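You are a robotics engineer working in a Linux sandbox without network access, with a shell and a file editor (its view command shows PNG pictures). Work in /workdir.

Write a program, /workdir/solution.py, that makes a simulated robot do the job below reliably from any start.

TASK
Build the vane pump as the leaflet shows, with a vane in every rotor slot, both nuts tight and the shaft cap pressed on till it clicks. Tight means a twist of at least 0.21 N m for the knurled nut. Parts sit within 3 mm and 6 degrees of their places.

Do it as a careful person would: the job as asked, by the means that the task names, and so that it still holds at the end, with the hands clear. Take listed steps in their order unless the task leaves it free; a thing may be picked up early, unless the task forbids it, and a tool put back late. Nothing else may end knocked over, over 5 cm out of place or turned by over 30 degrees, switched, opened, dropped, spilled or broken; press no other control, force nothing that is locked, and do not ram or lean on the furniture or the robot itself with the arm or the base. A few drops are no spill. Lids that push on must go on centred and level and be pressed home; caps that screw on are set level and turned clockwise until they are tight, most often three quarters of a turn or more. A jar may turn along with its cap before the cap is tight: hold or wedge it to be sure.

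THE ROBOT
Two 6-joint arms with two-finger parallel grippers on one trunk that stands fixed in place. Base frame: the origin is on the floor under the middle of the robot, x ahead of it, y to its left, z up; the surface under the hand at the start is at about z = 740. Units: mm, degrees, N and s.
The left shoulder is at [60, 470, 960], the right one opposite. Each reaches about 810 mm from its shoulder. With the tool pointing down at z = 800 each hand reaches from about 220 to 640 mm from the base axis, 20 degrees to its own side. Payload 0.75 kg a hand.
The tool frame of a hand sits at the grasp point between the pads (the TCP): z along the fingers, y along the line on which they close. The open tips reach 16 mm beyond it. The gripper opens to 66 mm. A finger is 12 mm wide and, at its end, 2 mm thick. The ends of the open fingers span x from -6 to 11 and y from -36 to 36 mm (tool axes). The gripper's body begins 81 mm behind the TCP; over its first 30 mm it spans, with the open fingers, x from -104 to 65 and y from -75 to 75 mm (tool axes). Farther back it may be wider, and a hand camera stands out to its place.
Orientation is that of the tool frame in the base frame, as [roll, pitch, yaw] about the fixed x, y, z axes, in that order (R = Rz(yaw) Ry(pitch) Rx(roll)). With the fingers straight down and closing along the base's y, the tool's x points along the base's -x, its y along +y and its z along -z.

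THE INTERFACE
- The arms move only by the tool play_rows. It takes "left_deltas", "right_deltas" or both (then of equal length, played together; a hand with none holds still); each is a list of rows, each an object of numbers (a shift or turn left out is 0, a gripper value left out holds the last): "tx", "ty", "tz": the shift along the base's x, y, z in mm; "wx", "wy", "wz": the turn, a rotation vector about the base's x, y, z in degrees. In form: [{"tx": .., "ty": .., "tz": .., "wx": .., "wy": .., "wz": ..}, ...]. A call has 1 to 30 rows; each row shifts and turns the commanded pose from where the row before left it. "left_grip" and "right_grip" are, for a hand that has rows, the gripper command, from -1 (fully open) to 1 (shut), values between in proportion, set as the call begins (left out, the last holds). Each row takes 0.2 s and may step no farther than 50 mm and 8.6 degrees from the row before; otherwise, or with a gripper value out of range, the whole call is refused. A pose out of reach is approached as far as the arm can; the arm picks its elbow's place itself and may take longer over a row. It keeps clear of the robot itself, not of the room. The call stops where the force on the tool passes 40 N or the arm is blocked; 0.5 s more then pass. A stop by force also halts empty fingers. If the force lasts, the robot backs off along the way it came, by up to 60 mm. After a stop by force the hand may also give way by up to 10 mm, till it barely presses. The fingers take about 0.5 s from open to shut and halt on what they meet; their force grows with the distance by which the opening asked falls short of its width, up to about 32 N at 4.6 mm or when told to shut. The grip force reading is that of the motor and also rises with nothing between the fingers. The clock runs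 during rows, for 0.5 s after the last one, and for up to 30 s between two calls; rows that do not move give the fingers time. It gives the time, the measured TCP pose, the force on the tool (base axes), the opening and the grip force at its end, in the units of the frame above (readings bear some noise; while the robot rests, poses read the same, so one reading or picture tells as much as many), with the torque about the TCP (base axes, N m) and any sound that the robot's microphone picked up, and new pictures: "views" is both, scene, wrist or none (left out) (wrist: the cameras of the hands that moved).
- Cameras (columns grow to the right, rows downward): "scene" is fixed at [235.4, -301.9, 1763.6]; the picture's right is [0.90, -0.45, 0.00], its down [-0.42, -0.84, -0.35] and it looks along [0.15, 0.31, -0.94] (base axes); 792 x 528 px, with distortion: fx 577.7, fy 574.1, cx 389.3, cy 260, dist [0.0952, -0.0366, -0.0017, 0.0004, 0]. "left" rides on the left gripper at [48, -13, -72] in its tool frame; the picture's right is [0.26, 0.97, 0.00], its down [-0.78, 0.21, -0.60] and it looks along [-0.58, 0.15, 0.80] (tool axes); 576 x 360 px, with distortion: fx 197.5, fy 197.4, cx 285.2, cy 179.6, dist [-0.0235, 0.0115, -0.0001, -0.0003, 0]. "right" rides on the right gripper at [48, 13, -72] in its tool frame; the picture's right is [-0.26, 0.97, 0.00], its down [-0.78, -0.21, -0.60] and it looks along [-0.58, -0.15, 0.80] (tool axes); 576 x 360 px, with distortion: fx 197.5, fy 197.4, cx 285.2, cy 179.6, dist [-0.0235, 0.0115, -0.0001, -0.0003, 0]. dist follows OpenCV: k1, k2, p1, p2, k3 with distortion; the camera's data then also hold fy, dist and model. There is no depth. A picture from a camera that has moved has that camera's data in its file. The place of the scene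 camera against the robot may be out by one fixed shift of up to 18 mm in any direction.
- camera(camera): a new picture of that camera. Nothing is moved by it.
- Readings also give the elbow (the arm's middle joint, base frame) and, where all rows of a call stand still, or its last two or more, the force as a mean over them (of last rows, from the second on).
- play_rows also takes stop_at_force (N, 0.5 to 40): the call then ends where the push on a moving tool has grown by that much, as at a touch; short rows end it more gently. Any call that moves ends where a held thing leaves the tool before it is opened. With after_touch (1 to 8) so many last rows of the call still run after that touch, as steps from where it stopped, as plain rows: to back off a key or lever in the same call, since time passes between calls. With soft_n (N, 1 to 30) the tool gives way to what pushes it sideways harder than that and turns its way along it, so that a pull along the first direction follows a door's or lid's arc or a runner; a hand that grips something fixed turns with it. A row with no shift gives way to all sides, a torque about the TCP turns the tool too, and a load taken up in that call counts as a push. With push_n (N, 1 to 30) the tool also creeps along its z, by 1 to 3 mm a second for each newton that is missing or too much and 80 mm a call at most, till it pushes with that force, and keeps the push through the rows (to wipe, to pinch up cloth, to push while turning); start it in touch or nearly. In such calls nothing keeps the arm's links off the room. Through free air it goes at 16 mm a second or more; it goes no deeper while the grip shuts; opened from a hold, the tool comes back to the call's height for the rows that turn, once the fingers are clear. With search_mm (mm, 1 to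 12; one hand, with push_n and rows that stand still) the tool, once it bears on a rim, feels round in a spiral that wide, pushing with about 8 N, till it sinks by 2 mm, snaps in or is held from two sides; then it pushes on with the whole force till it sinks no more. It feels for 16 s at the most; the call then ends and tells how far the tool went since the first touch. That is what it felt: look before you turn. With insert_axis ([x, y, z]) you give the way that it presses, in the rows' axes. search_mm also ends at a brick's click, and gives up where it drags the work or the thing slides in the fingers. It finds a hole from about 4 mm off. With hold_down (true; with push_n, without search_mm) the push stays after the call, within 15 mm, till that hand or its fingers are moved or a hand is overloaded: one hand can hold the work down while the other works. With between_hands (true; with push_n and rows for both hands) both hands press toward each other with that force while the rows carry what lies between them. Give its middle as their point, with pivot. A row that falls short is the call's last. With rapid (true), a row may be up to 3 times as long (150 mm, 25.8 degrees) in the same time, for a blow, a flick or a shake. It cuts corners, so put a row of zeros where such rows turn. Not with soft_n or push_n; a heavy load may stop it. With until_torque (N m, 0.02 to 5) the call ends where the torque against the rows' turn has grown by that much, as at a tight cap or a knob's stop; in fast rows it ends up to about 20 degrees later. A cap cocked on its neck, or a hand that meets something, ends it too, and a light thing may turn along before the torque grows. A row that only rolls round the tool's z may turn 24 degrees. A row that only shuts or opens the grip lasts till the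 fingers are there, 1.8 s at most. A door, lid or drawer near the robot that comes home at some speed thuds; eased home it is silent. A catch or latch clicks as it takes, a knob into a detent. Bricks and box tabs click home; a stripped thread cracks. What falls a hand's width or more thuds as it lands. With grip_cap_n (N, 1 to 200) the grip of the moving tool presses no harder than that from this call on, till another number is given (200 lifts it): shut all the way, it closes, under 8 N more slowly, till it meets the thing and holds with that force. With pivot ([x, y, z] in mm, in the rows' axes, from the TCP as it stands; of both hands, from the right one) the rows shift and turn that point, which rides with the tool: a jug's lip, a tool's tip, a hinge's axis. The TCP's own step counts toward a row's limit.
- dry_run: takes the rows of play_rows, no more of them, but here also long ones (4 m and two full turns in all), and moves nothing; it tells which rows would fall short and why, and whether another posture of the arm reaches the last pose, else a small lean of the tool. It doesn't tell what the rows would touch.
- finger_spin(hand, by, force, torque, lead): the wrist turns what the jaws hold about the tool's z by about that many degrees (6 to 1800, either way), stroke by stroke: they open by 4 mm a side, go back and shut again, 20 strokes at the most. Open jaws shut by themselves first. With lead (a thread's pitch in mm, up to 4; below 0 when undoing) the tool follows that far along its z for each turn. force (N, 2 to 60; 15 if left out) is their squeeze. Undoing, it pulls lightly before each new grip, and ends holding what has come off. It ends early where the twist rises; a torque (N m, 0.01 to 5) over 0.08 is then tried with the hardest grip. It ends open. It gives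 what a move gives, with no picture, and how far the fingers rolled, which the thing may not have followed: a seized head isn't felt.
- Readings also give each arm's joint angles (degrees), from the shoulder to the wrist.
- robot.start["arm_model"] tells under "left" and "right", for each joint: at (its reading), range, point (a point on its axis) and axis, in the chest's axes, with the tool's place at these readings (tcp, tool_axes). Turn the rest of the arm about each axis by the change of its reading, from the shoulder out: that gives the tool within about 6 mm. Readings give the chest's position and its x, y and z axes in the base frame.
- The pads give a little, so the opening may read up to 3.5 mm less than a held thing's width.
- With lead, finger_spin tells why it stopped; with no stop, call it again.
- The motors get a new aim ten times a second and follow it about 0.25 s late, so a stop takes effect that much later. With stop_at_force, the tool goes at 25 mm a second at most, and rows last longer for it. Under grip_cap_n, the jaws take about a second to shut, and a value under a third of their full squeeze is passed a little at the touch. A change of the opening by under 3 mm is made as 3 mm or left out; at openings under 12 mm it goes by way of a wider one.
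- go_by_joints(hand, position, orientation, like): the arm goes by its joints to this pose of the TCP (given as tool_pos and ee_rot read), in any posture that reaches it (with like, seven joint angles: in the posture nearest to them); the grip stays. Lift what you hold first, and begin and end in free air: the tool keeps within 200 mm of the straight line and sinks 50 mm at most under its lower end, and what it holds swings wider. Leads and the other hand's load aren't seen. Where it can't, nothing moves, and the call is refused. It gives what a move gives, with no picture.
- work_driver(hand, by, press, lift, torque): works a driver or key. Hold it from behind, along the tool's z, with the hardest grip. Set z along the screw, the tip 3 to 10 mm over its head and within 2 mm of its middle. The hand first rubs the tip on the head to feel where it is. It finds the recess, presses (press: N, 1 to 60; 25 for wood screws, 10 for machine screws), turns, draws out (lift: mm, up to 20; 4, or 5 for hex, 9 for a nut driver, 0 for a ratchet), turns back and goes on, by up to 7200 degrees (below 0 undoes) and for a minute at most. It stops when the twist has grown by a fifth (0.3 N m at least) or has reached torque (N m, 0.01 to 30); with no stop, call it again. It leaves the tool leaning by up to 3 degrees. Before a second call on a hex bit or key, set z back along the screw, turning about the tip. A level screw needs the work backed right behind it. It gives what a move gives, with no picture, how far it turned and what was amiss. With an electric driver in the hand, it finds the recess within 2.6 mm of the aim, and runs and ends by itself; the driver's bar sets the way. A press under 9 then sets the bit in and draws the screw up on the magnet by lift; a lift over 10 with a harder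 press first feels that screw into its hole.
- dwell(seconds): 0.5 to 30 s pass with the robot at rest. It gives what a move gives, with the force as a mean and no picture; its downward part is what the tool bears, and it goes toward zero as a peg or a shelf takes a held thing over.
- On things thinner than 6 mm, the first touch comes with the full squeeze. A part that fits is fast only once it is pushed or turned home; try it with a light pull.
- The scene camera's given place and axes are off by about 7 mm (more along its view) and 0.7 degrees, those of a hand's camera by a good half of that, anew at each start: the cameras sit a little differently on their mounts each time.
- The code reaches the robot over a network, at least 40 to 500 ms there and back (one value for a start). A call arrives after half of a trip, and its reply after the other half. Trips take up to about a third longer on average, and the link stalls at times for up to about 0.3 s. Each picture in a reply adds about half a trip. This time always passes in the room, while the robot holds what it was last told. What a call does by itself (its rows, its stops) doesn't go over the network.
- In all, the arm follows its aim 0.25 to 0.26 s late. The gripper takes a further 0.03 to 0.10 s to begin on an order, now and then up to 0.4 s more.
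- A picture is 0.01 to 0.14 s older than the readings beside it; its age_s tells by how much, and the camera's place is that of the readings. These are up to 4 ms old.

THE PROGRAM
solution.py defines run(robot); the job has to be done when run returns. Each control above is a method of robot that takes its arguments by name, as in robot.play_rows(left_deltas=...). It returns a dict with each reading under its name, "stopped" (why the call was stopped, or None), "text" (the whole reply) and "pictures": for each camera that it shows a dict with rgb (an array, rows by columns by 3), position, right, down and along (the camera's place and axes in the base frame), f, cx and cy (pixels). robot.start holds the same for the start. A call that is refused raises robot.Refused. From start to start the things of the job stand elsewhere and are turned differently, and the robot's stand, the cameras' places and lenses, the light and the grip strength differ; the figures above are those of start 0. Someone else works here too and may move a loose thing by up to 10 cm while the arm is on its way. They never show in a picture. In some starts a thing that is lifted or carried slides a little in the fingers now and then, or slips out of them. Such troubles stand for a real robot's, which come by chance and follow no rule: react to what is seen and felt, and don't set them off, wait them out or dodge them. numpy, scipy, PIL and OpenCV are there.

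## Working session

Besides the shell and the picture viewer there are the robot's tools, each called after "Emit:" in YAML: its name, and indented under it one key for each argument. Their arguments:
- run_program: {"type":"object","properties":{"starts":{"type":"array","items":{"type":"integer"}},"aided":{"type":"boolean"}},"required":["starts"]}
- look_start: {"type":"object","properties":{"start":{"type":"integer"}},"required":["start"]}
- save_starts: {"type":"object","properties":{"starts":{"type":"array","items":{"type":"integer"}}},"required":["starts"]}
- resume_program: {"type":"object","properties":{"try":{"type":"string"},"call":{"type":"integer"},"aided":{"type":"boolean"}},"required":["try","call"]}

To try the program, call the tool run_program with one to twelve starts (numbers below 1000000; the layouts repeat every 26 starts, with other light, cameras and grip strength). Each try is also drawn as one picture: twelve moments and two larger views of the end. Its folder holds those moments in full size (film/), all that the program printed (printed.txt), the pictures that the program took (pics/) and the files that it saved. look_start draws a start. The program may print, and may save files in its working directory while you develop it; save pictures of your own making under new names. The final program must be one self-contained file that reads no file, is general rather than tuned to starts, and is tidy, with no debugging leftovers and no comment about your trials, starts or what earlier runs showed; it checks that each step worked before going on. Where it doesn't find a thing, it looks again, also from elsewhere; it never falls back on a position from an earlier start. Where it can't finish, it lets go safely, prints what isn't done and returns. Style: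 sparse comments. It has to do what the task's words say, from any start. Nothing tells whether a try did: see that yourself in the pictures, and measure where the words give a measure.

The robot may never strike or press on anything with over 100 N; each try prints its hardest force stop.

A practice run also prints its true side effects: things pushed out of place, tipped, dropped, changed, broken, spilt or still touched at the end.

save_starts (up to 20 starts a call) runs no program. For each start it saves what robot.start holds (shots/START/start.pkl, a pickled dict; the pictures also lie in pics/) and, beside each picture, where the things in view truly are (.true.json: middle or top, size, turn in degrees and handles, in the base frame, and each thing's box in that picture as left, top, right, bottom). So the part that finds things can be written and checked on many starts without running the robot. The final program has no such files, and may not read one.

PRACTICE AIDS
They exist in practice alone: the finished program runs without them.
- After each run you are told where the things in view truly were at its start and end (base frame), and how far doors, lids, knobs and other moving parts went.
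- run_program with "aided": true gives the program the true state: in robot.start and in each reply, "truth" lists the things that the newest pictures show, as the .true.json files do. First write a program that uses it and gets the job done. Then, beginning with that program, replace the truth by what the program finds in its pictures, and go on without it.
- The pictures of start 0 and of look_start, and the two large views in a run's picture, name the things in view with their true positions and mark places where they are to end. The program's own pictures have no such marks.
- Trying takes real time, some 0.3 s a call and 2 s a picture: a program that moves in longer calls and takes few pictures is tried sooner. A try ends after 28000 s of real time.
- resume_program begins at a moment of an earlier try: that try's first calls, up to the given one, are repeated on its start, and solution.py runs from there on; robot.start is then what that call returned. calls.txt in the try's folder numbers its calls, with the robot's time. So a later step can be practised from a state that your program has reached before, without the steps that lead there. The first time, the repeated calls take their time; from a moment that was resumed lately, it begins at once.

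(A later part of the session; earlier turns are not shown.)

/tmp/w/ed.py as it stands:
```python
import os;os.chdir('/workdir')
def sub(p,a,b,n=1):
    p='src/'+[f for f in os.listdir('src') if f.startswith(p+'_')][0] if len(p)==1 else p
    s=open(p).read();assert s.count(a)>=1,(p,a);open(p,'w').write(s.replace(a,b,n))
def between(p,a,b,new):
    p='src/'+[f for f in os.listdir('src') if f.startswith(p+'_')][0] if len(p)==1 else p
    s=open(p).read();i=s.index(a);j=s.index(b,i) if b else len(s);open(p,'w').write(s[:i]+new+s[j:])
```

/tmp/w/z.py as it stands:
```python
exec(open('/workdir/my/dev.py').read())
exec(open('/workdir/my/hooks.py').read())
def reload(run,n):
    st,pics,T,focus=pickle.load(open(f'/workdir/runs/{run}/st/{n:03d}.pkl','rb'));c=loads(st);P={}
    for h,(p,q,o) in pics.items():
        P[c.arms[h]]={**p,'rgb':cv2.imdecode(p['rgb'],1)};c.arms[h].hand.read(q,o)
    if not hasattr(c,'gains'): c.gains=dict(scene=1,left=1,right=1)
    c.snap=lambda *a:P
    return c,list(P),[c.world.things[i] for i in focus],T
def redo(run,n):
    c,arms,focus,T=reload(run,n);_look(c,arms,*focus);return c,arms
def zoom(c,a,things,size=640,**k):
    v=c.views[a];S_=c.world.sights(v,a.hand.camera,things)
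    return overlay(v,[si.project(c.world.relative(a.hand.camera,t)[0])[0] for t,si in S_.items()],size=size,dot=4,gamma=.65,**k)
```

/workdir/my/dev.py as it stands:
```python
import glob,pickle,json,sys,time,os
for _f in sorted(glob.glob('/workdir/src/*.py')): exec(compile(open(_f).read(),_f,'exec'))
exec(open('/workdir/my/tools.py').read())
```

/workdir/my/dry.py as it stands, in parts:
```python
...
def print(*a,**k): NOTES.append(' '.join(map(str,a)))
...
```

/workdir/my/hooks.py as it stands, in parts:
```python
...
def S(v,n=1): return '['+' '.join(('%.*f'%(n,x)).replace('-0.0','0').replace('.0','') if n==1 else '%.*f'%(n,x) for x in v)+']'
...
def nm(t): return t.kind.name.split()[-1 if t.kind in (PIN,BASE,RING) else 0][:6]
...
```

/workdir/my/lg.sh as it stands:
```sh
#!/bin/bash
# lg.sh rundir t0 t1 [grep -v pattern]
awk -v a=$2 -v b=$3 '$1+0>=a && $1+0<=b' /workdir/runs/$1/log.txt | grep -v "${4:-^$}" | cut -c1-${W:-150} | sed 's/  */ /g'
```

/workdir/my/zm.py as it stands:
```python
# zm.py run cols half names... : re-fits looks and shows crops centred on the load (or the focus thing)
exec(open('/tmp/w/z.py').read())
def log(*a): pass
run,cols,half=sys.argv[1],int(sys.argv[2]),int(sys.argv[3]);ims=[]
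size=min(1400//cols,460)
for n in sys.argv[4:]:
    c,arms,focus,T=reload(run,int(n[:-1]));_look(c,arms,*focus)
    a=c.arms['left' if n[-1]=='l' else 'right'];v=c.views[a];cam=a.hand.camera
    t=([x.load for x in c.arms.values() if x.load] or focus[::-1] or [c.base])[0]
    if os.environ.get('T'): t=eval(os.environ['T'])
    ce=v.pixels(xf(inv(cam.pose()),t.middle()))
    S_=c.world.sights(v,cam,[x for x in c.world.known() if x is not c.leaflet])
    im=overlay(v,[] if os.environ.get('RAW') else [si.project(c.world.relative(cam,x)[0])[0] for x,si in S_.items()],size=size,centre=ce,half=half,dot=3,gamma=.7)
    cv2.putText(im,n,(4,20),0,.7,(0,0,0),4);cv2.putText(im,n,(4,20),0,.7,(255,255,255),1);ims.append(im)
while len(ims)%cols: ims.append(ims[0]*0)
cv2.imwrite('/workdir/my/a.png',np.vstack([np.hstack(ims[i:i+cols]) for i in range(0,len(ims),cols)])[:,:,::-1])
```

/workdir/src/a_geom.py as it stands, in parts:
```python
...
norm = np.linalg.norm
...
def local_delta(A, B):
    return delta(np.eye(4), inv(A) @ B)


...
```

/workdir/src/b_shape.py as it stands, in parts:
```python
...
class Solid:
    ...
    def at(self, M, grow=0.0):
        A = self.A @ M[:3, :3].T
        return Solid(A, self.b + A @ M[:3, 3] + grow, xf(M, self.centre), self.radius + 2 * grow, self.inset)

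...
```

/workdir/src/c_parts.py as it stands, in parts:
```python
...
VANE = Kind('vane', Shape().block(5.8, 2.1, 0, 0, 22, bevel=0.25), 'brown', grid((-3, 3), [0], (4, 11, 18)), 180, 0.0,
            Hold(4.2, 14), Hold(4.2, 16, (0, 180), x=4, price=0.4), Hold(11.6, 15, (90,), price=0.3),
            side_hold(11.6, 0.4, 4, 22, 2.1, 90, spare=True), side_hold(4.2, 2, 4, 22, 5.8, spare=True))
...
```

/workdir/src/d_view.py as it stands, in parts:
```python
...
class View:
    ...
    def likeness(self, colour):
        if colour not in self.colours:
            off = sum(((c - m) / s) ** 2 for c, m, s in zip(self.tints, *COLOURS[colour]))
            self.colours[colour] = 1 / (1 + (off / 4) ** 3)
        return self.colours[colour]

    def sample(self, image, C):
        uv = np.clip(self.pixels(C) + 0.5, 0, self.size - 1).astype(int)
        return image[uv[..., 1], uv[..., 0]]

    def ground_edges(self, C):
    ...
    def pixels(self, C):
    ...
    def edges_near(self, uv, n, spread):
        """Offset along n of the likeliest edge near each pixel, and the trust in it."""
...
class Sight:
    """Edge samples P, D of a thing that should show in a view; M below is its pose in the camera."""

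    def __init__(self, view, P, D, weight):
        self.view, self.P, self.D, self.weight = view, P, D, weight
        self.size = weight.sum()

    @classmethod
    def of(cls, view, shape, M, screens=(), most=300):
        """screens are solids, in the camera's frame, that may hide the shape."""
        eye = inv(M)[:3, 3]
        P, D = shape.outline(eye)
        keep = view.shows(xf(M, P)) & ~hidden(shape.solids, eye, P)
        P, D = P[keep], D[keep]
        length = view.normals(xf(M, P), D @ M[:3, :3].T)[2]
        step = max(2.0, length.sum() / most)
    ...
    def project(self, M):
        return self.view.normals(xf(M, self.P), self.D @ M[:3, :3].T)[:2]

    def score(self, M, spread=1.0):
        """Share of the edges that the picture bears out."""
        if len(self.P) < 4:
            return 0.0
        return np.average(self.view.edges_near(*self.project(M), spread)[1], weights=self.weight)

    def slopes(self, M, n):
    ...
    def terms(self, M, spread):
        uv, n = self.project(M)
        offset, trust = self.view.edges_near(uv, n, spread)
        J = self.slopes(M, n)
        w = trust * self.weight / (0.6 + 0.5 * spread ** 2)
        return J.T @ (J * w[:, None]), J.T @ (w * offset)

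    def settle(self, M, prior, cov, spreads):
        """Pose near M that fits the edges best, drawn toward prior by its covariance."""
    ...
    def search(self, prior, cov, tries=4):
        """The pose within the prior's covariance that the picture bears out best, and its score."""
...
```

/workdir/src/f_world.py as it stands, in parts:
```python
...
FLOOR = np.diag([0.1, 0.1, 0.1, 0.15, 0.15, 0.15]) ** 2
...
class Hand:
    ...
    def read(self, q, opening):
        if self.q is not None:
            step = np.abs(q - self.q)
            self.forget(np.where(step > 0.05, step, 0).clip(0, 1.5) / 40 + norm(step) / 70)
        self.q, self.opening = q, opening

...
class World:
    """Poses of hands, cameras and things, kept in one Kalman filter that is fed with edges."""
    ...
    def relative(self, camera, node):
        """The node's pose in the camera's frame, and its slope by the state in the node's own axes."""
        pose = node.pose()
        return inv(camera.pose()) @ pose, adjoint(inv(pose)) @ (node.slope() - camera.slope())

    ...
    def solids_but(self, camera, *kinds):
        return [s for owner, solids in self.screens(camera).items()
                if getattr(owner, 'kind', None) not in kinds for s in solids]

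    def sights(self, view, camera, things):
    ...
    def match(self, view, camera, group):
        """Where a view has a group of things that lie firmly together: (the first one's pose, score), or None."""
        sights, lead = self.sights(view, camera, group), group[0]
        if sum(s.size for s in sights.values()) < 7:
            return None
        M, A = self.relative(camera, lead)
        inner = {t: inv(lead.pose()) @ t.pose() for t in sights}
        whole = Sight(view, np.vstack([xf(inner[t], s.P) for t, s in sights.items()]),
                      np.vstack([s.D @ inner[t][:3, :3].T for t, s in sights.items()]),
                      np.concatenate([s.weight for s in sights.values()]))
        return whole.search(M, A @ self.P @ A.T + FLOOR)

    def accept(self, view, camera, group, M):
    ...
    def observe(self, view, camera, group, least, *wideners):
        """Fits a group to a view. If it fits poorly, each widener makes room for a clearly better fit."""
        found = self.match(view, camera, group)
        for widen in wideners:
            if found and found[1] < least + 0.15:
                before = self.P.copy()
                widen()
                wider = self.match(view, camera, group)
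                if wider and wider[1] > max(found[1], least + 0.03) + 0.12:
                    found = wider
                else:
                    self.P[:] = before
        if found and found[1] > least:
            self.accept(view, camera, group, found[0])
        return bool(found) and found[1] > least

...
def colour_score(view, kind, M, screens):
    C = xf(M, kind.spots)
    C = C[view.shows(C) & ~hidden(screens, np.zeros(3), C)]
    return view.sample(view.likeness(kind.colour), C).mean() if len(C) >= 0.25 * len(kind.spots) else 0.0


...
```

```bash
cd /workdir; export OMP_NUM_THREADS=1; rm -f my/a.png; python my/zm.py 046_start232 4 45 127l 127r 128l 128r 129l 129r 130l 130r 132l 132r 133l 137l; W=190 my/lg.sh 046_start232 480 558 ' mv ' | head -40
```

```text
 482.0 look 108 l[-0.3 -0.1 0.8] r[-0.1 0 0] body:0.73/176 ring:0.68/340 held [-7.1 0.2 24.2] t1.1 inB [0 -0.4 13.3 -179.8]
 482.0 off [0 0.4 5.3 0.7 0.7 0.1]
 485.4 look 109 l[0 0 0.2] r[0 0 0] body:0.76/191 ring:0.67/336 held [-6.9 0.2 24.4] t1.4 inB [0.2 -0.4 9.2 -179.8]
 485.4 off [-0.2 0.4 1.2 0.4 1.2 0.2]
 488.7 look 110 l[0.3 0 0.2] r[0.2 -0.2 0] body:0.73/191 ring:0.69/334 held [-6.4 0.1 24.6] t2.0 inB [0.2 -0.4 9.1 -179.6]
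 488.7 off [-0.2 0.4 1.1 0.1 1.9 0.3]
 491.3 grip l 65 -> 64.9 [1 -0.1 -0.1]
 494.0 look 111 l[1 0.6 -1.8] r[0.1 -0.3 -0.2] body:0.72/224 ring:0.69/286
 494.0 seated [0.4 0.2 -1 -0.4 0.5 0.6] 0.69 TRUE [480 0 821] yaw 90 tilt 0
 494.0 === checkpoint s05 call 284 cpu 51
 494.0 [[3.9 4. 1.4 0.1 1.2 1.7]
 494.0 direct 3.9 detour 1.3
 518.3 look 112 r[-0.2 1.6 2] tray:0.82/211 vane:0.76/13
 521.4 look 113 r[-0.7 0.7 0] tray:0.68/214 vane:0.63/19
 524.5 look 114 r[-0.4 0.7 0.2] tray:0.66/211 vane:0.62/21
 526.4 grip r 0 -> 3.4 [-0.8 0.4 -1]
 527.2 look 115 r[0 0 0.2] vane:0.00/0 held [4.7 0 31.2] t0.5 inB [197.6 6.3 -43 80.8]
 530.3 look 116 r[0.9 -1 0.6] vane:0.80/12 held [4.2 -0.2 31.3] t0.7 inB [198.9 7.1 -2.8 80.5]
 539.0 look 117 r[0 0 0] vane:0.90/12 held [4.1 -0.2 31.3] t0.9 inB [155.6 -162.4 -28.6 110.7]
 546.9 grip r 22.2 -> 22.4 [0 0.3 0]
 549.8 look 118 r[0.1 -0.4 -0.1] vane:0.76/25Traceback (most recent call last):
  File "/workdir/my/zm.py", line 7, in <module>
    c,arms,focus,T=reload(run,int(n[:-1]));_look(c,arms,*focus)
                   ~~~~~~^^^^^^^^^^^^^^^^^
  File "<string>", line 4, in reload
  File "<string>", line 63, in loads
AttributeError: Can't get attribute 'Refused' on <module '__main__' from '/workdir/my/zm.py'>
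```

View /workdir/my/a.png

```text
The path /workdir/my/a.png does not exist. Please provide a valid path.
```

```bash
cd /workdir; export OMP_NUM_THREADS=1; sed -i '2a class Refused(Exception): pass' /tmp/w/z.py; rm -f my/a.png; T='c.vanes[0]' python my/zm.py 046_start232 4 45 127l 127r 128l 128r 129l 129r 130l 130r 132l 132r 133l 137l
```

```text
(no output)
```

View /workdir/my/a.png

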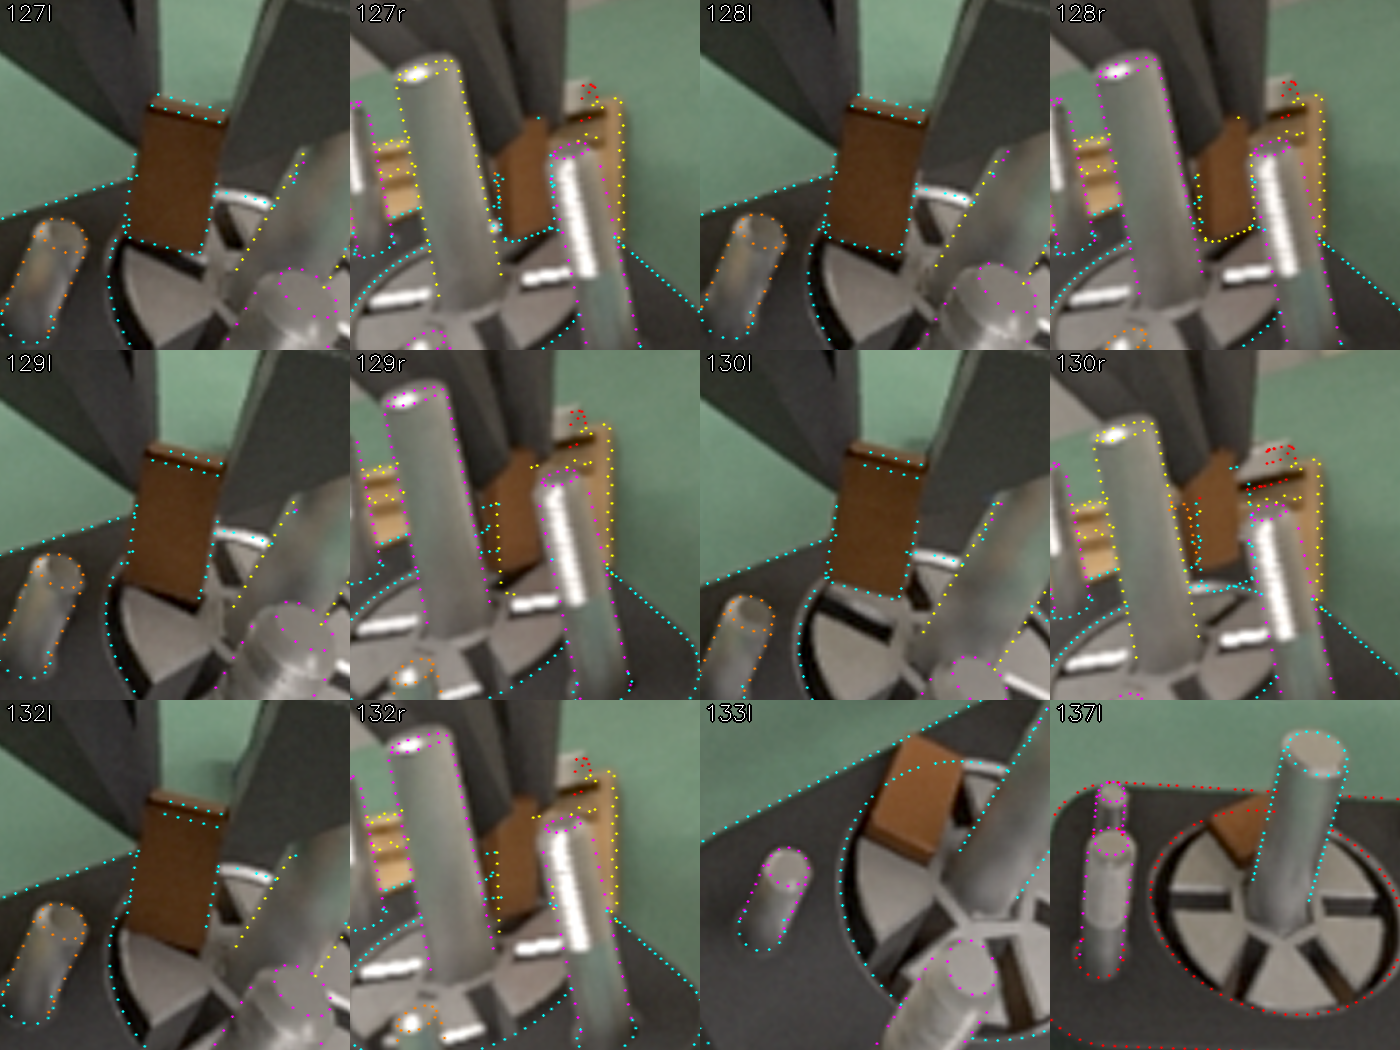

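```bash
cd /workdir; export OMP_NUM_THREADS=1; cat > /tmp/w/tr.py <<'E'
exec(open('/tmp/w/z.py').read())
log=lambda *a:None
_m=World.match;_a=World.accept
def match(w,v,cam,g):
    r=_m(w,v,cam,g)
    if r and g[0].parent in w.hands.values():
        M,A=w.relative(cam,g[0]);print('  match',cam.parent.name,nm(g[0]),'%.2f'%r[1],'size %.0f'%sum(s.size for s in w.sights(v,cam,g).values()),'d',S(local_delta(M,r[0])),'sig',S(np.sqrt(np.diag(A@w.P@A.T))),'col %.2f'%colour_score(v,g[0].kind,r[0],w.solids_but(cam,g[0].kind)))
    return r
def accept(w,v,cam,g,M):
    _a(w,v,cam,g,M)
    for t in w.things:
        if t.parent in w.hands.values(): print('    accept',cam.parent.name,nm(g[0]),S(t.M[:3,3]))
World.match=match;World.accept=accept
for n in sys.argv[2:]:
    print(n);redo(sys.argv[1],int(n))
E
python /tmp/w/tr.py 046_start232 127 128 129 130 131
```

```text
127
  match left vane 0.82 size 28 d [0 0 -0.1 0.1 0 0.1] sig [0.2 0.4 0.3 1.2 0.7 0.9] col 0.88
    accept left vane [15.5 0.6 28.5]
    accept left body [15.5 0.6 28.5]
    accept right body [15.5 0.6 28.5]
  match right vane 0.62 size 14 d [0 -0.1 0.1 -0.1 0 0] sig [0.3 0.4 0.3 1 0.6 0.9] col 1.00
    accept right vane [15.4 0.6 28.5]
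128
  match left vane 0.79 size 28 d [0 -0.1 0 -0.1 -0.1 0.1] sig [0.2 0.4 0.3 1.1 0.7 0.9] col 0.92
    accept left vane [15.3 0.6 28.6]
    accept left body [15.3 0.6 28.6]
    accept right body [15.3 0.6 28.6]
  match right vane 0.61 size 14 d [0 0 0.1 0 0 0] sig [0.3 0.4 0.3 1 0.6 0.9] col 0.99
    accept right vane [15.3 0.6 28.5]
129
  match left vane 0.74 size 28 d [0 0 -0.1 0 0 0.1] sig [0.2 0.4 0.3 1.1 0.6 0.9] col 0.91
    accept left vane [15.3 0.6 28.6]
    accept left body [15.3 0.6 28.6]
    accept right body [15.3 0.6 28.6]
  match right vane 0.55 size 15 d [0 0.2 0.2 0 0 0] sig [0.2 0.4 0.3 1 0.6 0.9] col 1.00
  match right vane 0.68 size 15 d [-0.1 -4.9 -5.4 -7.1 -0.1 0.1] sig [0.6 3.9 3 7.1 1.2 1.4] col 0.96
    accept right vane [13.8 0.6 33.1]
130
  match left vane 0.81 size 27 d [0.4 -0.2 0 -2.1 -0.2 -0.1] sig [0.6 1.2 0.8 4.5 1.2 1.4] col 0.84
    accept left vane [13.6 1 33.3]
    accept left body [13.6 1 33.3]
    accept right body [13.6 1 33.3]
  match right vane 0.48 size 15 d [-0.1 0.2 0 0.2 0.1 0] sig [0.3 0.6 0.4 1.6 1 1.3] col 1.00
  match right vane 0.60 size 15 d [-0.1 4.6 -0.8 2.7 0 -0.4] sig [0.7 4.2 3 7.2 1.4 1.7] col 0.99
    accept right vane [13.7 1 33.3]
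131
  match left vane 0.77 size 19 d [0 0.1 -0.1 0.2 0.1 -0.1] sig [0.3 0.5 0.3 1.6 1 1.3] col 0.85
    accept left vane [13.8 0.9 33.3]
    accept left body [13.8 0.9 33.3]
    accept right body [13.8 0.9 33.3]
  match right vane 0.60 size 13 d [0 -0.1 0 0 0.1 -0.3] sig [0.3 0.5 0.3 1.5 0.9 1.3] col 0.99
    accept right vane [13.7 0.9 33.4]
```

```bash
cd /workdir; cat > /tmp/w/jumps.py <<'E'
import re,glob,sys,numpy as np
for f in sorted(sum([glob.glob(f'runs/{r}_*/log.txt') for r in sys.argv[1:]],[])):
    prev=None;two=0
    for l in open(f):
        if ' grip ' in l: prev=None;two=0
        m=re.search(r'look (\d+) (.*) (\w+):([\d.]+)/(\d+) held \[(.*?)\] t([\d.]+) inB \[(.*?)\]',l)
        if not m: continue
        h=np.array(m[6].split(),float);both='l[' in m[2] and 'r[' in m[2];two+=both
        if prev is not None and both and np.linalg.norm(h-prev[0])>1.6:
            print(f.split('/')[1],m[1],m[3],'nth',two,'d',(h-prev[0]).round(1),'score',prev[1],'->',m[4],m[5],'z',m[8].split()[2])
        prev=h,m[4]
E
python /tmp/w/jumps.py 046 039 038 037 044 | awk '{print}' | cut -c1-120 > /tmp/w/j.txt; wc -l /tmp/w/j.txt; grep -v "nth 1 " /tmp/w/j.txt | head -70; grep -c "nth 1 " /tmp/w/j.txt; grep "nth 1 " /tmp/w/j.txt | awk '{print $3}' | sort | uniq -c
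```

```text
341 /tmp/w/j.txt
037_start183 41 bronze nth 2 d [-1.4  0.1  6.3] score 0.82 -> 0.73 379 z 71.5
037_start183 68 shaft nth 7 d [-1.9 -0.3  2. ] score 0.70 -> 0.64 99 z -15.9
037_start183 152 vane nth 4 d [ 2.3 -0.3 -0.1] score 0.67 -> 0.73 20 z 32.9
037_start183 160 vane nth 12 d [ 1.3 -0.2  1. ] score 0.59 -> 0.54 29 z 32.4
037_start183 174 vane nth 3 d [ 2.9 -1.   0.4] score 0.66 -> 0.66 41 z 32.9
037_start183 205 vane nth 3 d [1.2 0.  3. ] score 0.71 -> 0.79 40 z 30.8
037_start183 206 vane nth 4 d [-1.5 -0.3 -1. ] score 0.79 -> 0.76 40 z 32.1
037_start183 211 vane nth 9 d [ 5.9 -0.5 -0.3] score 0.69 -> 0.60 39 z 30.4
037_start183 212 vane nth 10 d [-1.5  0.3 -3.6] score 0.60 -> 0.68 41 z 39.1
037_start183 213 vane nth 11 d [3.3 0.1 1.1] score 0.68 -> 0.75 40 z 29.3
037_start183 214 vane nth 12 d [-0.6  0.2  2.4] score 0.75 -> 0.69 41 z 34.3
037_start183 215 vane nth 13 d [-1.4 -0.1 -2.7] score 0.69 -> 0.68 38 z 29.7
037_start183 267 steel nth 2 d [ 0.4 -0.8  4.8] score 0.78 -> 0.74 381 z 79.7
037_start186 17 pin nth 7 d [-3.2 -1.7  1.8] score 0.66 -> 0.68 53 z -8.5
037_start186 18 pin nth 8 d [-1.1  0.3  1.2] score 0.68 -> 0.69 65 z -2.1
037_start186 343 cap nth 7 d [ 2.6  0.1 -2.7] score 0.75 -> 0.72 45 z 65
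037_start186 344 cap nth 8 d [-3.3  0.4 -1.1] score 0.72 -> 0.71 49 z 67.2
037_start186 345 cap nth 9 d [1.1 0.1 1.4] score 0.71 -> 0.71 48 z 64.9
037_start186 346 cap nth 10 d [-1.7 -0.1 -1. ] score 0.71 -> 0.72 47 z 65.8
037_start188 150 vane nth 5 d [ 1.2 -0.9 -1.2] score 0.76 -> 0.65 23 z 34.1
037_start188 151 vane nth 6 d [ 0.9 -1.4 -1.6] score 0.65 -> 0.74 26 z 35.6
037_start188 153 vane nth 8 d [ 1.1 -2.5 -1.4] score 0.74 -> 0.71 25 z 34
037_start188 250 vane nth 3 d [ 2.4 -0.8  0.3] score 0.56 -> 0.70 11 z 31.8
037_start188 371 cap nth 2 d [-0.4  0.1  2.2] score 0.71 -> 0.74 49 z 83.1
037_start190 69 shaft nth 9 d [-1.2  0.1  1.2] score 0.68 -> 0.74 107 z -7.9
037_start190 70 shaft nth 10 d [-1.2 -0.6  1.2] score 0.74 -> 0.72 98 z -14.7
037_start190 71 shaft nth 11 d [-1.9 -0.3  1.8] score 0.72 -> 0.70 77 z -22.1
037_start190 103 ring nth 2 d [ 0.3 -0.3  2.9] score 0.78 -> 0.81 429 z 67.6
037_start190 105 ring nth 4 d [-0.2  1.5 -3.6] score 0.70 -> 0.74 421 z 63.8
037_start190 106 ring nth 5 d [ 0.4 -1.4  2.8] score 0.74 -> 0.80 430 z 63.6
037_start190 108 ring nth 7 d [-0.2  1.8 -3.6] score 0.70 -> 0.77 421 z 56.8
037_start190 109 ring nth 8 d [ 0.3 -1.6  3.2] score 0.77 -> 0.80 431 z 59.6
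037_start190 163 vane nth 4 d [ 1.9 -0.4 -0.7] score 0.75 -> 0.66 43 z 30.5
037_start190 220 vane nth 3 d [ 0.1 -0.2 -2.6] score 0.63 -> 0.61 37 z 37.5
037_start190 221 vane nth 4 d [ 2.8  0.1 -0.7] score 0.61 -> 0.72 32 z 28.2
037_start190 222 vane nth 5 d [-0.3  0.3  2.7] score 0.72 -> 0.71 36 z 32.4
037_start190 277 nut nth 3 d [-2.5  0.3  0.8] score 0.67 -> 0.70 108 z 62.1
037_start191 19 pin nth 9 d [-1.3 -0.5  0.8] score 0.66 -> 0.66 49 z -11.4
037_start191 80 rotor nth 2 d [ 0.2 -0.9 -3.1] score 0.67 -> 0.70 251 z 89.8
037_start191 81 rotor nth 3 d [0.3 0.7 2. ] score 0.70 -> 0.68 259 z 73.1
037_start191 151 vane nth 3 d [0.3 0.  1.8] score 0.65 -> 0.69 31 z 32.9
037_start191 209 vane nth 2 d [ 1.3 -0.1 -3.9] score 0.70 -> 0.81 34 z 46.3
037_start191 225 steel nth 2 d [ 0.   0.4 -3.1] score 0.73 -> 0.69 359 z 84.8
037_start191 226 steel nth 3 d [-0.1 -0.3  2.8] score 0.69 -> 0.67 365 z 78
038_start193 65 shaft nth 9 d [-2.5  0.5  3.6] score 0.71 -> 0.75 92 z -17.1
038_start193 219 vane nth 2 d [ 1.8  0.1 -2.9] score 0.73 -> 0.80 33 z 41.9
038_start193 233 steel nth 2 d [-2.9  0.9 -8.8] score 0.73 -> 0.69 379 z 91.7
038_start193 236 steel nth 5 d [ 0.3 -0.2  1.6] score 0.74 -> 0.75 382 z 65.8
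038_start193 237 steel nth 6 d [ 0.2 -0.1  1.9] score 0.75 -> 0.77 378 z 54.6
038_start193 238 steel nth 7 d [0.1 0.1 4.6] score 0.77 -> 0.70 367 z 44
038_start193 313 cap nth 2 d [-0.4  0.   1.6] score 0.70 -> 0.73 58 z 78.7
038_start194 47 bronze nth 2 d [ 3.3 -1.  -9.4] score 0.74 -> 0.73 372 z 78.1
038_start194 48 bronze nth 3 d [-0.1  0.4  3.4] score 0.73 -> 0.67 397 z 65.7
038_start194 73 shaft nth 7 d [-1.9  0.6 -0.7] score 0.55 -> 0.54 118 z 1.2
038_start194 74 shaft nth 8 d [-1.6  0.4  0.8] score 0.54 -> 0.57 113 z -5.6
038_start194 75 shaft nth 9 d [-2.8 -0.3  0.4] score 0.57 -> 0.57 94 z -12.1
038_start194 86 rotor nth 2 d [0.  0.5 2.5] score 0.66 -> 0.63 281 z 84
038_start194 139 vane nth 5 d [ 1.  -0.1  1.6] score 0.66 -> 0.74 34 z 29
038_start194 169 vane nth 3 d [5.  0.1 1.9] score 0.61 -> 0.65 27 z 27.9
038_start194 170 vane nth 4 d [-4.1 -0.1 -1.9] score 0.65 -> 0.63 31 z 38.4
038_start194 183 vane nth 3 d [-0.5  0.   1.9] score 0.64 -> 0.60 37 z 29.4
038_start194 242 steel nth 2 d [-0.1 -0.4 -2.1] score 0.66 -> 0.65 381 z 82.4
038_start194 243 steel nth 3 d [0.2 0.4 2.1] score 0.65 -> 0.66 386 z 77.9
038_start194 283 nut nth 5 d [-0.6 -0.1 -2.1] score 0.68 -> 0.70 108 z 61.1
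038_start194 285 nut nth 7 d [0.7 0.  1.9] score 0.72 -> 0.65 110 z 65.5
038_start194 312 nut nth 5 d [1.4 0.4 0.8] score 0.64 -> 0.60 110 z 62.9
038_start196 25 pin nth 7 d [ 4.9 -0.1 -2.9] score 0.57 -> 0.69 67 z -1.4
038_start196 29 pin nth 11 d [ 3.  -0.5 -2.5] score 0.64 -> 0.67 71 z -1.9
038_start196 32 pin nth 14 d [ 0.4  0.  -2.3] score 0.67 -> 0.66 82 z 6.4
038_start196 35 pin nth 17 d [-1.4 -0.3  1.4] score 0.68 -> 0.63 58 z -10.1
122
      3 bronze
     16 cap
      5 cover
     10 nut
     19 pin
      7 ring
     11 rotor
      1 shaft
      5 steel
     45 vane
```

```bash
cd /workdir; export OMP_NUM_THREADS=1; cat > /tmp/w/wid.py <<'E'
exec(open('/tmp/w/z.py').read())
import re
log=lambda *a:None
def coloured(s,M,colour):
    uv,n=s.project(M);sides=np.clip(uv+2*np.array([n,-n])+.5,0,s.view.size-1).astype(int)
    return np.average(s.view.likeness(colour)[sides[...,1],sides[...,0]].max(0),weights=s.weight)
_m=World.match;REC=[]
def match(w,v,cam,g):
    r=_m(w,v,cam,g)
    if r and g[0].parent in w.hands.values():
        s=w.sights(v,cam,g)[g[0]];REC.append((cam.parent is g[0].parent,r[1],s.size,coloured(s,r[0],g[0].kind.colour),r[0],g[0]))
    return r
World.match=match
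for run in sys.argv[1:]:
    L=[];prev=None
    for l in open(f'/workdir/runs/{run}/log.txt'):
        if ' grip ' in l: L.append(None)
        m=re.search(r'look (\d+) (.*) (\w+):([\d.]+)/(\d+) held \[(.*?)\] t([\d.]+) inB \[(.*?)\]',l)
        if m: L.append((int(m[1]),m[3],np.array(m[6].split(),float),'l[' in m[2] and 'r[' in m[2]))
    for i,x in enumerate(L):
        if not x or not L[i-1] or x[1] not in ('vane','pin','cap','nut','shaft') or norm(x[2]-L[i-1][2])<1.3: continue
        nth=0;j=i
        while L[j]: nth+=L[j][3];j-=1
        j=i
        while j+1<len(L) and L[j+1]: j+=1
        REC.clear();redo(run,x[0])
        for a,b in zip(REC,REC[1:]):
            if a[0]==b[0] and b[1]>max(a[1],.45)+.11:
                print(run[4:],x[0],x[1],'own' if a[0] else 'oth','n',nth,'size %.0f'%a[2],'%.2f>%.2f'%(a[1],b[1]),'col %.2f>%.2f'%(a[3],b[3]),'d',S(x[2]-L[i-1][2]),'final',S(L[j][2]-L[i-1][2]),'+%d'%(j-i),flush=True)
E
R=($(ls runs | grep '^046')); (timeout 500 python /tmp/w/wid.py ${R[@]:0:6} > /tmp/w/o1.txt 2>&1 & timeout 500 python /tmp/w/wid.py ${R[@]:6:6} > /tmp/w/o2.txt 2>&1; wait); cat /tmp/w/o1.txt /tmp/w/o2.txt | sort -k3,4 | cut -c6-
```

```text
222 341 cap oth n 1 size 21 0.21>0.79 col 0.88>0.96 d [-1.3 0 4.5] final [-2 -0.4 3.6] +7
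223 380 cap oth n 1 size 18 0.45>0.77 col 0.90>0.90 d [-0.4 0 2.6] final [-1.1 -0.4 2.8] +9
224 336 cap oth n 3 size 11 0.55>0.83 col 0.95>0.97 d [0.1 0 2.1] final [0.1 0 0] +5
225 383 cap oth n 1 size 20 0.44>0.71 col 0.96>0.96 d [-0.1 -0.1 1.8] final [-0.6 -0.1 0.8] +7
225 387 cap oth n 5 size 18 0.46>0.61 col 0.92>0.89 d [-0.1 0 1.8] final [-0.1 0.2 -0.6] +3
225 388 cap oth n 6 size 13 0.53>0.66 col 0.84>0.84 d [-0.1 0 -1.7] final [0 0.2 -2.4] +2
226 392 cap oth n 1 size 17 0.56>0.83 col 0.99>0.98 d [-1.2 0 2.3] final [-1.3 -0.6 1.5] +7
226 394 cap oth n 3 size 16 0.58>0.75 col 0.98>0.97 d [-0.3 0 1.7] final [-0.4 -0.4 -0.2] +5
228 327 cap oth n 1 size 15 0.56>0.89 col 0.93>0.88 d [-1 0 2.4] final [0 -0.3 1.6] +10
229 362 cap oth n 1 size 23 0.31>0.73 col 0.94>0.94 d [-1 -0.1 3.2] final [-0.8 0 0.7] +6
230 332 cap oth n 1 size 24 0.57>0.74 col 0.99>0.99 d [-0.9 0.1 1.9] final [-1 0.2 0.7] +8
231 326 cap oth n 1 size 21 0.21>0.80 col 0.95>0.97 d [-1 0 3.8] final [-1.6 -0.6 2.7] +8
233 338 cap oth n 1 size 23 0.42>0.83 col 0.97>0.98 d [-0.8 -0.1 3.7] final [-1.6 -0.6 2.5] +9
226 270 nut oth n 1 size 27 0.50>0.80 col 0.73>0.91 d [0.2 -0.1 -2.6] final [-0.8 0.1 -0.3] +6
226 294 nut oth n 1 size 27 0.48>0.77 col 0.81>0.91 d [-0.9 -0.1 -1.9] final [3.1 0.3 -2] +60
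226 301 nut oth n 8 size 25 0.52>0.72 col 0.86>0.92 d [1.1 -0.2 -0.9] final [3.8 0 -0.9] +53
226 313 nut oth n 20 size 24 0.58>0.76 col 0.86>0.91 d [-1.2 -0.1 -0.6] final [0.8 -0.1 -0.1] +41
226 318 nut oth n 25 size 24 0.58>0.81 col 0.86>0.92 d [-1.1 0.1 -0.9] final [0.5 -0.1 0.2] +36
226 321 nut oth n 28 size 24 0.60>0.78 col 0.89>0.94 d [-1.1 -0.1 -0.9] final [0.5 -0.1 0.1] +33
226 365 nut oth n 1 size 26 0.44>0.80 col 0.71>0.88 d [-0.7 0 -2.7] final [-0.3 0.3 -1.2] +7
226 367 nut oth n 3 size 24 0.56>0.77 col 0.87>0.93 d [-1.2 -0.3 -0.7] final [-1 -0.2 0.3] +5
226 370 nut oth n 6 size 24 0.56>0.70 col 0.85>0.93 d [-1.2 -0.4 -0.8] final [-1 -0.1 0.1] +2
227 301 nut oth n 1 size 27 0.43>0.76 col 0.72>0.94 d [-0.2 -0.2 -2.6] final [1.1 0.5 -0.6] +3
229 284 nut oth n 3 size 24 0.57>0.71 col 0.89>0.92 d [-1.2 0 -1.2] final [4.9 0.3 -0.8] +21
233 294 nut oth n 1 size 22 0.49>0.83 col 0.74>0.97 d [-0.7 -0.1 -2.9] final [-1.1 0.3 0] +4
222 278 nut own n 0 size 79 0.22>0.68 col 0.83>0.97 d [0.8 0 3.8] final [1.8 0 2.8] +7
222 308 nut own n 0 size 85 0.35>0.76 col 0.83>0.86 d [1.3 0 2.4] final [1.9 0 2.4] +8
222 11 pin oth n 1 size 30 0.13>0.73 col 0.89>0.98 d [1.1 -0.1 -4.2] final [-2.7 -0.3 0.9] +7
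222 13 pin oth n 3 size 28 0.49>0.69 col 0.98>0.98 d [-0.4 0 2.3] final [-3.5 -0.5 4.1] +5
222 17 pin oth n 7 size 23 0.49>0.61 col 0.98>0.97 d [-1.4 -0.1 1.2] final [-3 -0.2 2.4] +1
222 18 pin oth n 8 size 21 0.45>0.58 col 0.99>0.97 d [-1.6 -0.1 1.2] final [-1.6 -0.1 1.2] +0
222 26 pin oth n 1 size 11 0.28>0.69 col 0.91>0.93 d [4 0.1 -1.6] final [1.8 0.2 -1.9] +6
222 27 pin oth n 2 size 20 0.51>0.67 col 0.93>0.89 d [-0.1 0.1 4.7] final [-2.2 0.1 -0.3] +5
222 30 pin oth n 5 size 23 0.45>0.72 col 0.93>0.99 d [-3.5 0.1 -0.7] final [-4.4 -0.3 0] +2
230 22 pin oth n 12 size 19 0.49>0.67 col 0.96>0.96 d [-1.6 -0.2 1.8] final [-1.6 -0.2 1.8] +0
230 31 pin oth n 2 size 14 0.56>0.73 col 0.87>0.93 d [-1.5 0.1 -0.6] final [-1.3 0.8 0.5] +4
230 45 pin oth n 3 size 25 0.58>0.74 col 0.97>0.98 d [-1.6 -0.1 -1.4] final [-1.4 0 -0.8] +5
231 24 pin oth n 7 size 25 0.44>0.60 col 0.99>0.98 d [-1.7 -0.3 1] final [-3.6 -0.7 1.6] +1
231 25 pin oth n 8 size 21 0.46>0.58 col 0.98>0.98 d [-1.9 -0.4 0.6] final [-1.9 -0.4 0.6] +0
231 34 pin oth n 2 size 25 0.53>0.67 col 0.97>0.98 d [1.5 -0.1 -3.1] final [-2.1 -0.6 -2.3] +5
232 27 pin oth n 1 size 13 0.45>0.83 col 0.98>0.98 d [1.4 0.1 -3.8] final [-3 -0.6 -2.6] +7
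222 24 pin own n 0 size 37 0.44>0.57 col 0.49>0.65 d [-5.7 -0.3 0.7] final [-2.6 0 -1.3] +8
226 25 pin own n 0 size 33 0.40>0.59 col 0.53>0.60 d [-2.5 0 1.6] final [-0.8 -1.2 -2] +16
225 64 shaft oth n 1 size 46 0.55>0.68 col 0.96>0.96 d [-0.1 -0.1 -1.9] final [6.2 -0.1 0.1] +9
226 77 shaft oth n 9 size 33 0.58>0.74 col 0.84>0.84 d [-1.4 0.8 0.4] final [-1.4 0.8 0.4] +0
222 222 vane oth n 3 size 8 0.54>0.68 col 0.96>0.94 d [1.6 0 -0.5] final [0.5 0.1 -0.7] +5
222 224 vane oth n 5 size 10 0.46>0.63 col 0.77>0.83 d [0.9 0 -1.3] final [0.5 0.1 -0.4] +3
223 222 vane oth n 1 size 16 0.43>0.76 col 0.99>1.00 d [2.4 0.1 -1.5] final [1.9 0.1 -1.8] +6
223 225 vane oth n 4 size 15 0.48>0.61 col 0.96>0.63 d [-1.6 0 6] final [-0.5 0.1 -0.2] +3
223 226 vane oth n 5 size 19 0.28>0.64 col 0.77>0.96 d [2.3 0.4 -6.2] final [1.1 0.1 -6.2] +2
224 158 vane oth n 3 size 14 0.56>0.70 col 0.77>0.81 d [1.1 -0.1 -1] final [2.7 0 -1.4] +6
224 162 vane oth n 7 size 11 0.40>0.66 col 0.81>0.81 d [-1.5 0.2 1.7] final [1.8 0.3 -0.2] +2
225 145 vane oth n 1 size 12 0.34>0.94 col 0.79>0.98 d [-1.3 -0.2 -1.8] final [-0.8 0.1 -0.6] +5
225 147 vane oth n 3 size 9 0.52>0.64 col 0.98>0.94 d [0.7 0.1 2.1] final [-0.4 -0.1 1.4] +3
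225 201 vane oth n 1 size 16 0.12>0.87 col 0.43>0.99 d [3.1 -0.1 -3.9] final [2.5 -0.8 -5.8] +6
226 175 vane oth n 2 size 12 0.56>0.71 col 1.00>0.99 d [1.1 0.1 1.9] final [0.1 0 0.7] +6
226 196 vane oth n 1 size 16 0.39>0.84 col 0.61>0.99 d [2.3 -0.1 -2.7] final [2.2 -0.3 -1.8] +6
227 195 vane oth n 1 size 16 0.51>0.89 col 0.37>1.00 d [2.1 0 -3.3] final [1.5 0.3 -3.2] +5
228 141 vane oth n 6 size 8 0.55>0.73 col 0.96>0.94 d [-2.3 -0.1 1.1] final [-1.2 -0.2 1.4] +3
228 178 vane oth n 2 size 10 0.55>0.72 col 0.95>0.85 d [0.2 0 2.5] final [-0.3 0.1 0.8] +5
228 206 vane oth n 1 size 11 0.53>0.97 col 0.68>1.00 d [-0.3 -0.1 -2.6] final [0.2 -0.2 -2.4] +7
229 178 vane oth n 1 size 13 0.23>0.86 col 0.34>1.00 d [2.1 0 -3.4] final [2.5 -0.2 -3.8] +7
230 175 vane oth n 1 size 12 0.40>0.83 col 0.98>0.98 d [1.4 0 1.5] final [0.3 0 0.4] +8
231 127 vane oth n 4 size 13 0.50>0.63 col 0.80>0.77 d [1.1 -0.1 -1.2] final [1 -0.1 -0.4] +4
231 151 vane oth n 1 size 9 0.55>0.84 col 0.66>0.99 d [1.5 0.1 -3.7] final [0.9 0.2 -1.4] +6
231 153 vane oth n 3 size 8 0.57>0.86 col 0.98>0.98 d [0.2 0.2 2.6] final [-0.2 0.1 1.7] +4
231 203 vane oth n 1 size 12 0.56>0.90 col 0.74>0.99 d [0.6 0 -2.7] final [0.9 -0.1 -1.6] +7
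232 129 vane oth n 5 size 15 0.55>0.68 col 0.98>0.69 d [-1.5 0 4.6] final [-1.1 0.2 4.5] +3
233 138 vane oth n 1 size 16 0.22>0.80 col 0.68>0.97 d [3.8 -0.1 -2] final [0.6 -0.4 -2.8] +5
233 139 vane oth n 2 size 14 0.50>0.74 col 0.96>0.98 d [-3.2 -0.6 -0.6] final [-3.2 -0.3 -0.8] +4
233 152 vane oth n 2 size 8 0.55>0.72 col 0.70>0.60 d [-4.7 -0.1 6.3] final [0.6 0.1 -0.5] +10
233 153 vane oth n 3 size 10 0.57>0.73 col 0.80>0.56 d [-6.2 -0.3 -3.9] final [5.3 0.2 -6.8] +9
233 155 vane oth n 5 size 12 0.57>0.76 col 0.96>0.98 d [0.9 0.1 -1.1] final [0.6 0.3 -0.2] +7
233 224 vane oth n 2 size 10 0.34>0.80 col 0.51>1.00 d [2.3 0 -5.5] final [2.6 0.2 -4.5] +20
226 176 vane own n 3 size 17 0.49>0.66 col 0.96>0.93 d [-1.1 -0.2 -1.2] final [-1 -0.1 -1.2] +5
233 153 vane own n 3 size 13 0.33>0.74 col 0.98>0.97 d [-6.2 -0.3 -3.9] final [5.3 0.2 -6.8] +9
233 154 vane own n 4 size 7 0.37>0.61 col 0.89>0.96 d [10.9 0.2 -2.7] final [11.5 0.5 -2.9] +8
```

```bash
cd /workdir; export OMP_NUM_THREADS=1; python - <<'E'
exec(open('/tmp/w/ed.py').read())
sub('d','''is its pose in the camera."""

    def __init__(self, view, P, D, weight):
        self.view, self.P, self.D, self.weight = view, P, D, weight
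''','''is its pose in the camera.

    If a colour is given, the edges should have it on one side at least."""

    def __init__(self, view, P, D, weight, colour=None):
        self.view, self.P, self.D, self.weight, self.colour = view, P, D, weight, colour
''')
sub('d','''        return np.average(self.view.edges_near(*self.project(M), spread)[1], weights=self.weight)
''','''        uv, n = self.project(M)
        score = np.average(self.view.edges_near(uv, n, spread)[1], weights=self.weight)
        if self.colour:
            sides = self.view.at(self.view.likeness(self.colour), np.array([uv + 2 * n, uv - 2 * n]))
            score *= min(np.average(sides.max(0), weights=self.weight) + 0.12, 1)
        return score
''')
sub('d','''    def sample(self, image, C):
        uv = np.clip(self.pixels(C) + 0.5, 0, self.size - 1).astype(int)
        return image[uv[..., 1], uv[..., 0]]
''','''    def at(self, image, uv):
        uv = np.clip(uv + 0.5, 0, self.size - 1).astype(int)
        return image[uv[..., 1], uv[..., 0]]

    def sample(self, image, C):
        return self.at(image, self.pixels(C))
''')
sub('f','''(the first one's pose, score), or None."""''','''(the first one's pose, score, size), or None."""''')
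sub('f','''                      np.concatenate([s.weight for s in sights.values()]))
        return whole.search(M, A @ self.P @ A.T + FLOOR)
''','''                      np.concatenate([s.weight for s in sights.values()]), VANE.colour if lead.kind is VANE else None)
        return *whole.search(M, A @ self.P @ A.T + FLOOR), whole.size
''')
sub('f',"wider[1] > max(found[1], least + 0.03) + 0.12:","wider[1] > max(found[1], least + 0.03) + max(0.12, 2 / wider[2]):")
E
python /tmp/w/tr.py 046_start232 129 | grep -v body;  python /tmp/w/tr.py 046_start223 225 | grep -v body; python /tmp/w/tr.py 046_start233 138 139 152 224| grep -v body; W=190 my/lg.sh 046_start233 585 602 ' mv '; grep -n "look 15[0-9] \|look 16[0-3] " runs/046_start233/log.txt | cut -c1-190
```

```text
129
  match left vane 0.74 size 28 d [0 0 -0.1 0 0 0.1] sig [0.2 0.4 0.3 1.1 0.6 0.9] col 0.91
    accept left vane [15.3 0.6 28.6]
  match right vane 0.55 size 15 d [0 0.2 0.2 0 0 0] sig [0.2 0.4 0.3 1 0.6 0.9] col 1.00
  match right vane 0.61 size 15 d [0 0.6 0.3 1.5 0 0] sig [0.6 3.9 3 7.1 1.2 1.4] col 0.99
    accept right vane [15.4 0.6 28.5]
225
  match left vane 0.77 size 32 d [0 -0.2 0 -0.6 -0.2 0.1] sig [0.2 0.5 0.3 1.5 0.8 1.2] col 0.92
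    accept left vane [18.1 0.4 28]
  match right vane 0.48 size 15 d [0.1 -0.2 0 -0.1 0 0.1] sig [0.3 0.4 0.3 1.2 0.7 1.2] col 0.99
  match right vane 0.58 size 15 d [0 -1.7 -0.1 -4.5 -0.1 0.1] sig [0.6 4 3 7.1 1.3 1.6] col 0.99
    accept right vane [18 0.4 28.1]
138
  match left vane 0.87 size 14 d [-0.1 0.1 0 0 0.1 0.1] sig [0.2 0.9 0.7 2.4 0.7 0.9] col 0.95
    accept left vane [16.1 0.7 28.9]
  match right vane 0.18 size 16 d [0 0 -0.1 0 0 0] sig [0.4 1 0.7 2.4 0.7 1] col 0.90
  match right vane 0.80 size 16 d [0.2 -4.1 -0.6 -2.5 -0.2 0] sig [0.7 4.1 3.1 7.4 1.3 1.4] col 1.00
    accept right vane [19.9 0.5 26.9]
139
  match left vane 0.63 size 18 d [0.6 2.8 1.2 8 -0.7 -0.1] sig [0.6 1.1 0.5 4.5 1.2 1.4] col 0.94
    accept left vane [17.4 -0.1 28]
  match right vane 0.50 size 14 d [0 -0.3 0.2 -0.8 -0.1 0.1] sig [0.3 0.7 0.4 3.8 1 1.4] col 1.00
  match right vane 0.74 size 14 d [0 -0.3 1.9 -0.1 0 0] sig [0.6 4 3 7.9 1.5 1.7] col 1.00
    accept right vane [16.7 -0.1 26.3]
152
  match right vane 0.74 size 16 d [0 0 -0.2 -0.1 0.4 0] sig [0.7 0.2 0.7 0.7 1.3 0.9] col 0.93
    accept right vane [8.2 -0.1 30.4]
  match left vane 0.45 size 8 d [-0.5 0.1 0.2 0 0.3 -0.1] sig [0.7 0.3 0.7 0.7 1.1 0.9] col 0.97
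  match left vane 0.51 size 8 d [6.9 0 1 0 -5.3 0] sig [3.9 0.3 3.1 0.8 7.1 1] col 0.50
224
  match right vane 0.66 size 18 d [0 0 0 -0.2 0.4 0.1] sig [0.6 0.2 0.7 0.7 1.3 0.9] col 0.95
    accept right vane [6.9 -0.3 29.9]
  match left vane 0.21 size 10 d [0.8 -0.1 -1.1 0 0.4 0.2] sig [0.6 0.3 0.7 0.7 1.1 0.9] col 0.17
  match left vane 0.80 size 10 d [-3.7 0 4.7 0 3 0] sig [3.8 0.3 3.1 0.7 7.1 1] col 0.00
    accept left vane [9.1 -0.3 24.4]
 585.1 look 122 r[-0.3 -0.5 -0.7] tray:0.59/223 vane:0.58/22
 588.5 look 123 r[-0.4 0 0.2] tray:0.59/217 vane:0.64/23
 591.4 grip r 0 -> 3.4 [-0.1 0.5 0.1]
 592.3 look 124 r[-0.1 -0.3 -0.3] vane:0.65/14 held [16.5 -0.2 30] t0.0 inB [210.1 8.2 -43.5 94.3]
 595.5 look 125 r[0.3 -0.2 1.2] vane:0.73/25 held [15.8 -0.3 30.6] t1.8 inB [209.7 11.1 -0.8 93.7]
 600.3 PRINT fitting vane 1: the right hand finds no clear way
443: 746.8 look 150 r[3.5 0 -0.6] body:0.65/209 rotor:0.00/0 vane:0.66/16 held [8.2 -0.1 30.1] t1.0 inB [9 -13.8 55.8 120.2]
445: 754.3 look 151 r[-0.1 0.1 0] l[0.4 1.7 0.8] body:0.64/324 rotor:0.00/0 vane:0.69/16 held [8.1 -0.1 30.3] t0.9 inB [8.6 -13.2 55.2 120]
447: 756.9 look 152 r[0 0 -0.3] l[-0.2 0.2 0] body:0.64/325 rotor:0.00/0 vane:0.69/28 held [3.4 -0.2 36.6] t4.1 inB [6.6 -11 33.5 120.1]
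449: 759.4 look 153 r[-0.2 0 -0.3] l[0 -0.1 0] body:0.63/323 rotor:0.00/0 vane:0.78/24 held [-2.8 -0.5 32.7] t7.2 inB [5.4 -10.8 38.8 119.7]
451: 761.8 look 154 r[-0.1 0.2 -0.2] l[0 -0.1 0] body:0.69/325 rotor:0.00/0 vane:0.59/24 held [8.1 -0.3 30] t7.4 inB [13.4 -23.8 32.7 119.9]
454: 765.6 look 155 r[0.8 -0.5 -0.2] l[0 0.1 0] body:0.68/329 rotor:0.00/0 vane:0.73/30 held [9 -0.2 28.9] t1.4 inB [9.3 -14.9 32.7 119.8]
457: 768.7 look 156 r[-0.2 0.1 0] l[-0.1 0 0] body:0.69/332 rotor:0.00/0 vane:0.68/32 held [8.8 -0.2 29] t1.8 inB [7.7 -13.5 34 120.1]
459: 772.0 look 157 r[0.4 -0.1 0.2] l[-0.1 0 -0.1] body:0.69/325 rotor:0.00/0 vane:0.72/21 held [8.7 0 29.5] t0.3 inB [9.9 -12.5 29.1 120.4]
462: 775.6 look 158 r[0.1 -0.2 0] l[0 0 0] body:0.68/331 rotor:0.00/0 vane:0.72/19 held [8.7 0 29.6] t0.1 inB [7.9 -11 28.8 119.5]
465: 778.3 look 159 r[0 0.2 -0.2] l[0 0.1 -0.1] body:0.69/326 rotor:0.00/0 vane:0.71/30 held [8.7 0.1 29.8] t0.5 inB [8.5 -14 33.1 119.9]
467: 781.8 look 160 r[-0.1 0 -0.1] l[0 -0.1 0.2] body:0.69/328 rotor:0.00/0 vane:0.86/18 held [8.6 0.1 29.8] t0.2 inB [9.9 -13.5 28.8 119.7]
470: 785.5 look 161 r[0.3 0 0.4] l[0.1 0.1 0] body:0.68/330 rotor:0.00/0 vane:0.87/7 held [8.7 0 29.8] t0.9 inB [8.8 -14.6 23.4 119.9]
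473: 788.9 look 162 r[0 0.2 -0.1] l[-0.1 0 0] body:0.68/327 rotor:0.00/0 vane:0.00/0 held [8.7 0 29.8] t0.4 inB [8.8 -14.5 16.3 120]
477: 794.5 look 163 r[-0.4 0 -0.6] l[0 0.1 -0.2] body:0.69/326 vane:0.00/0
```

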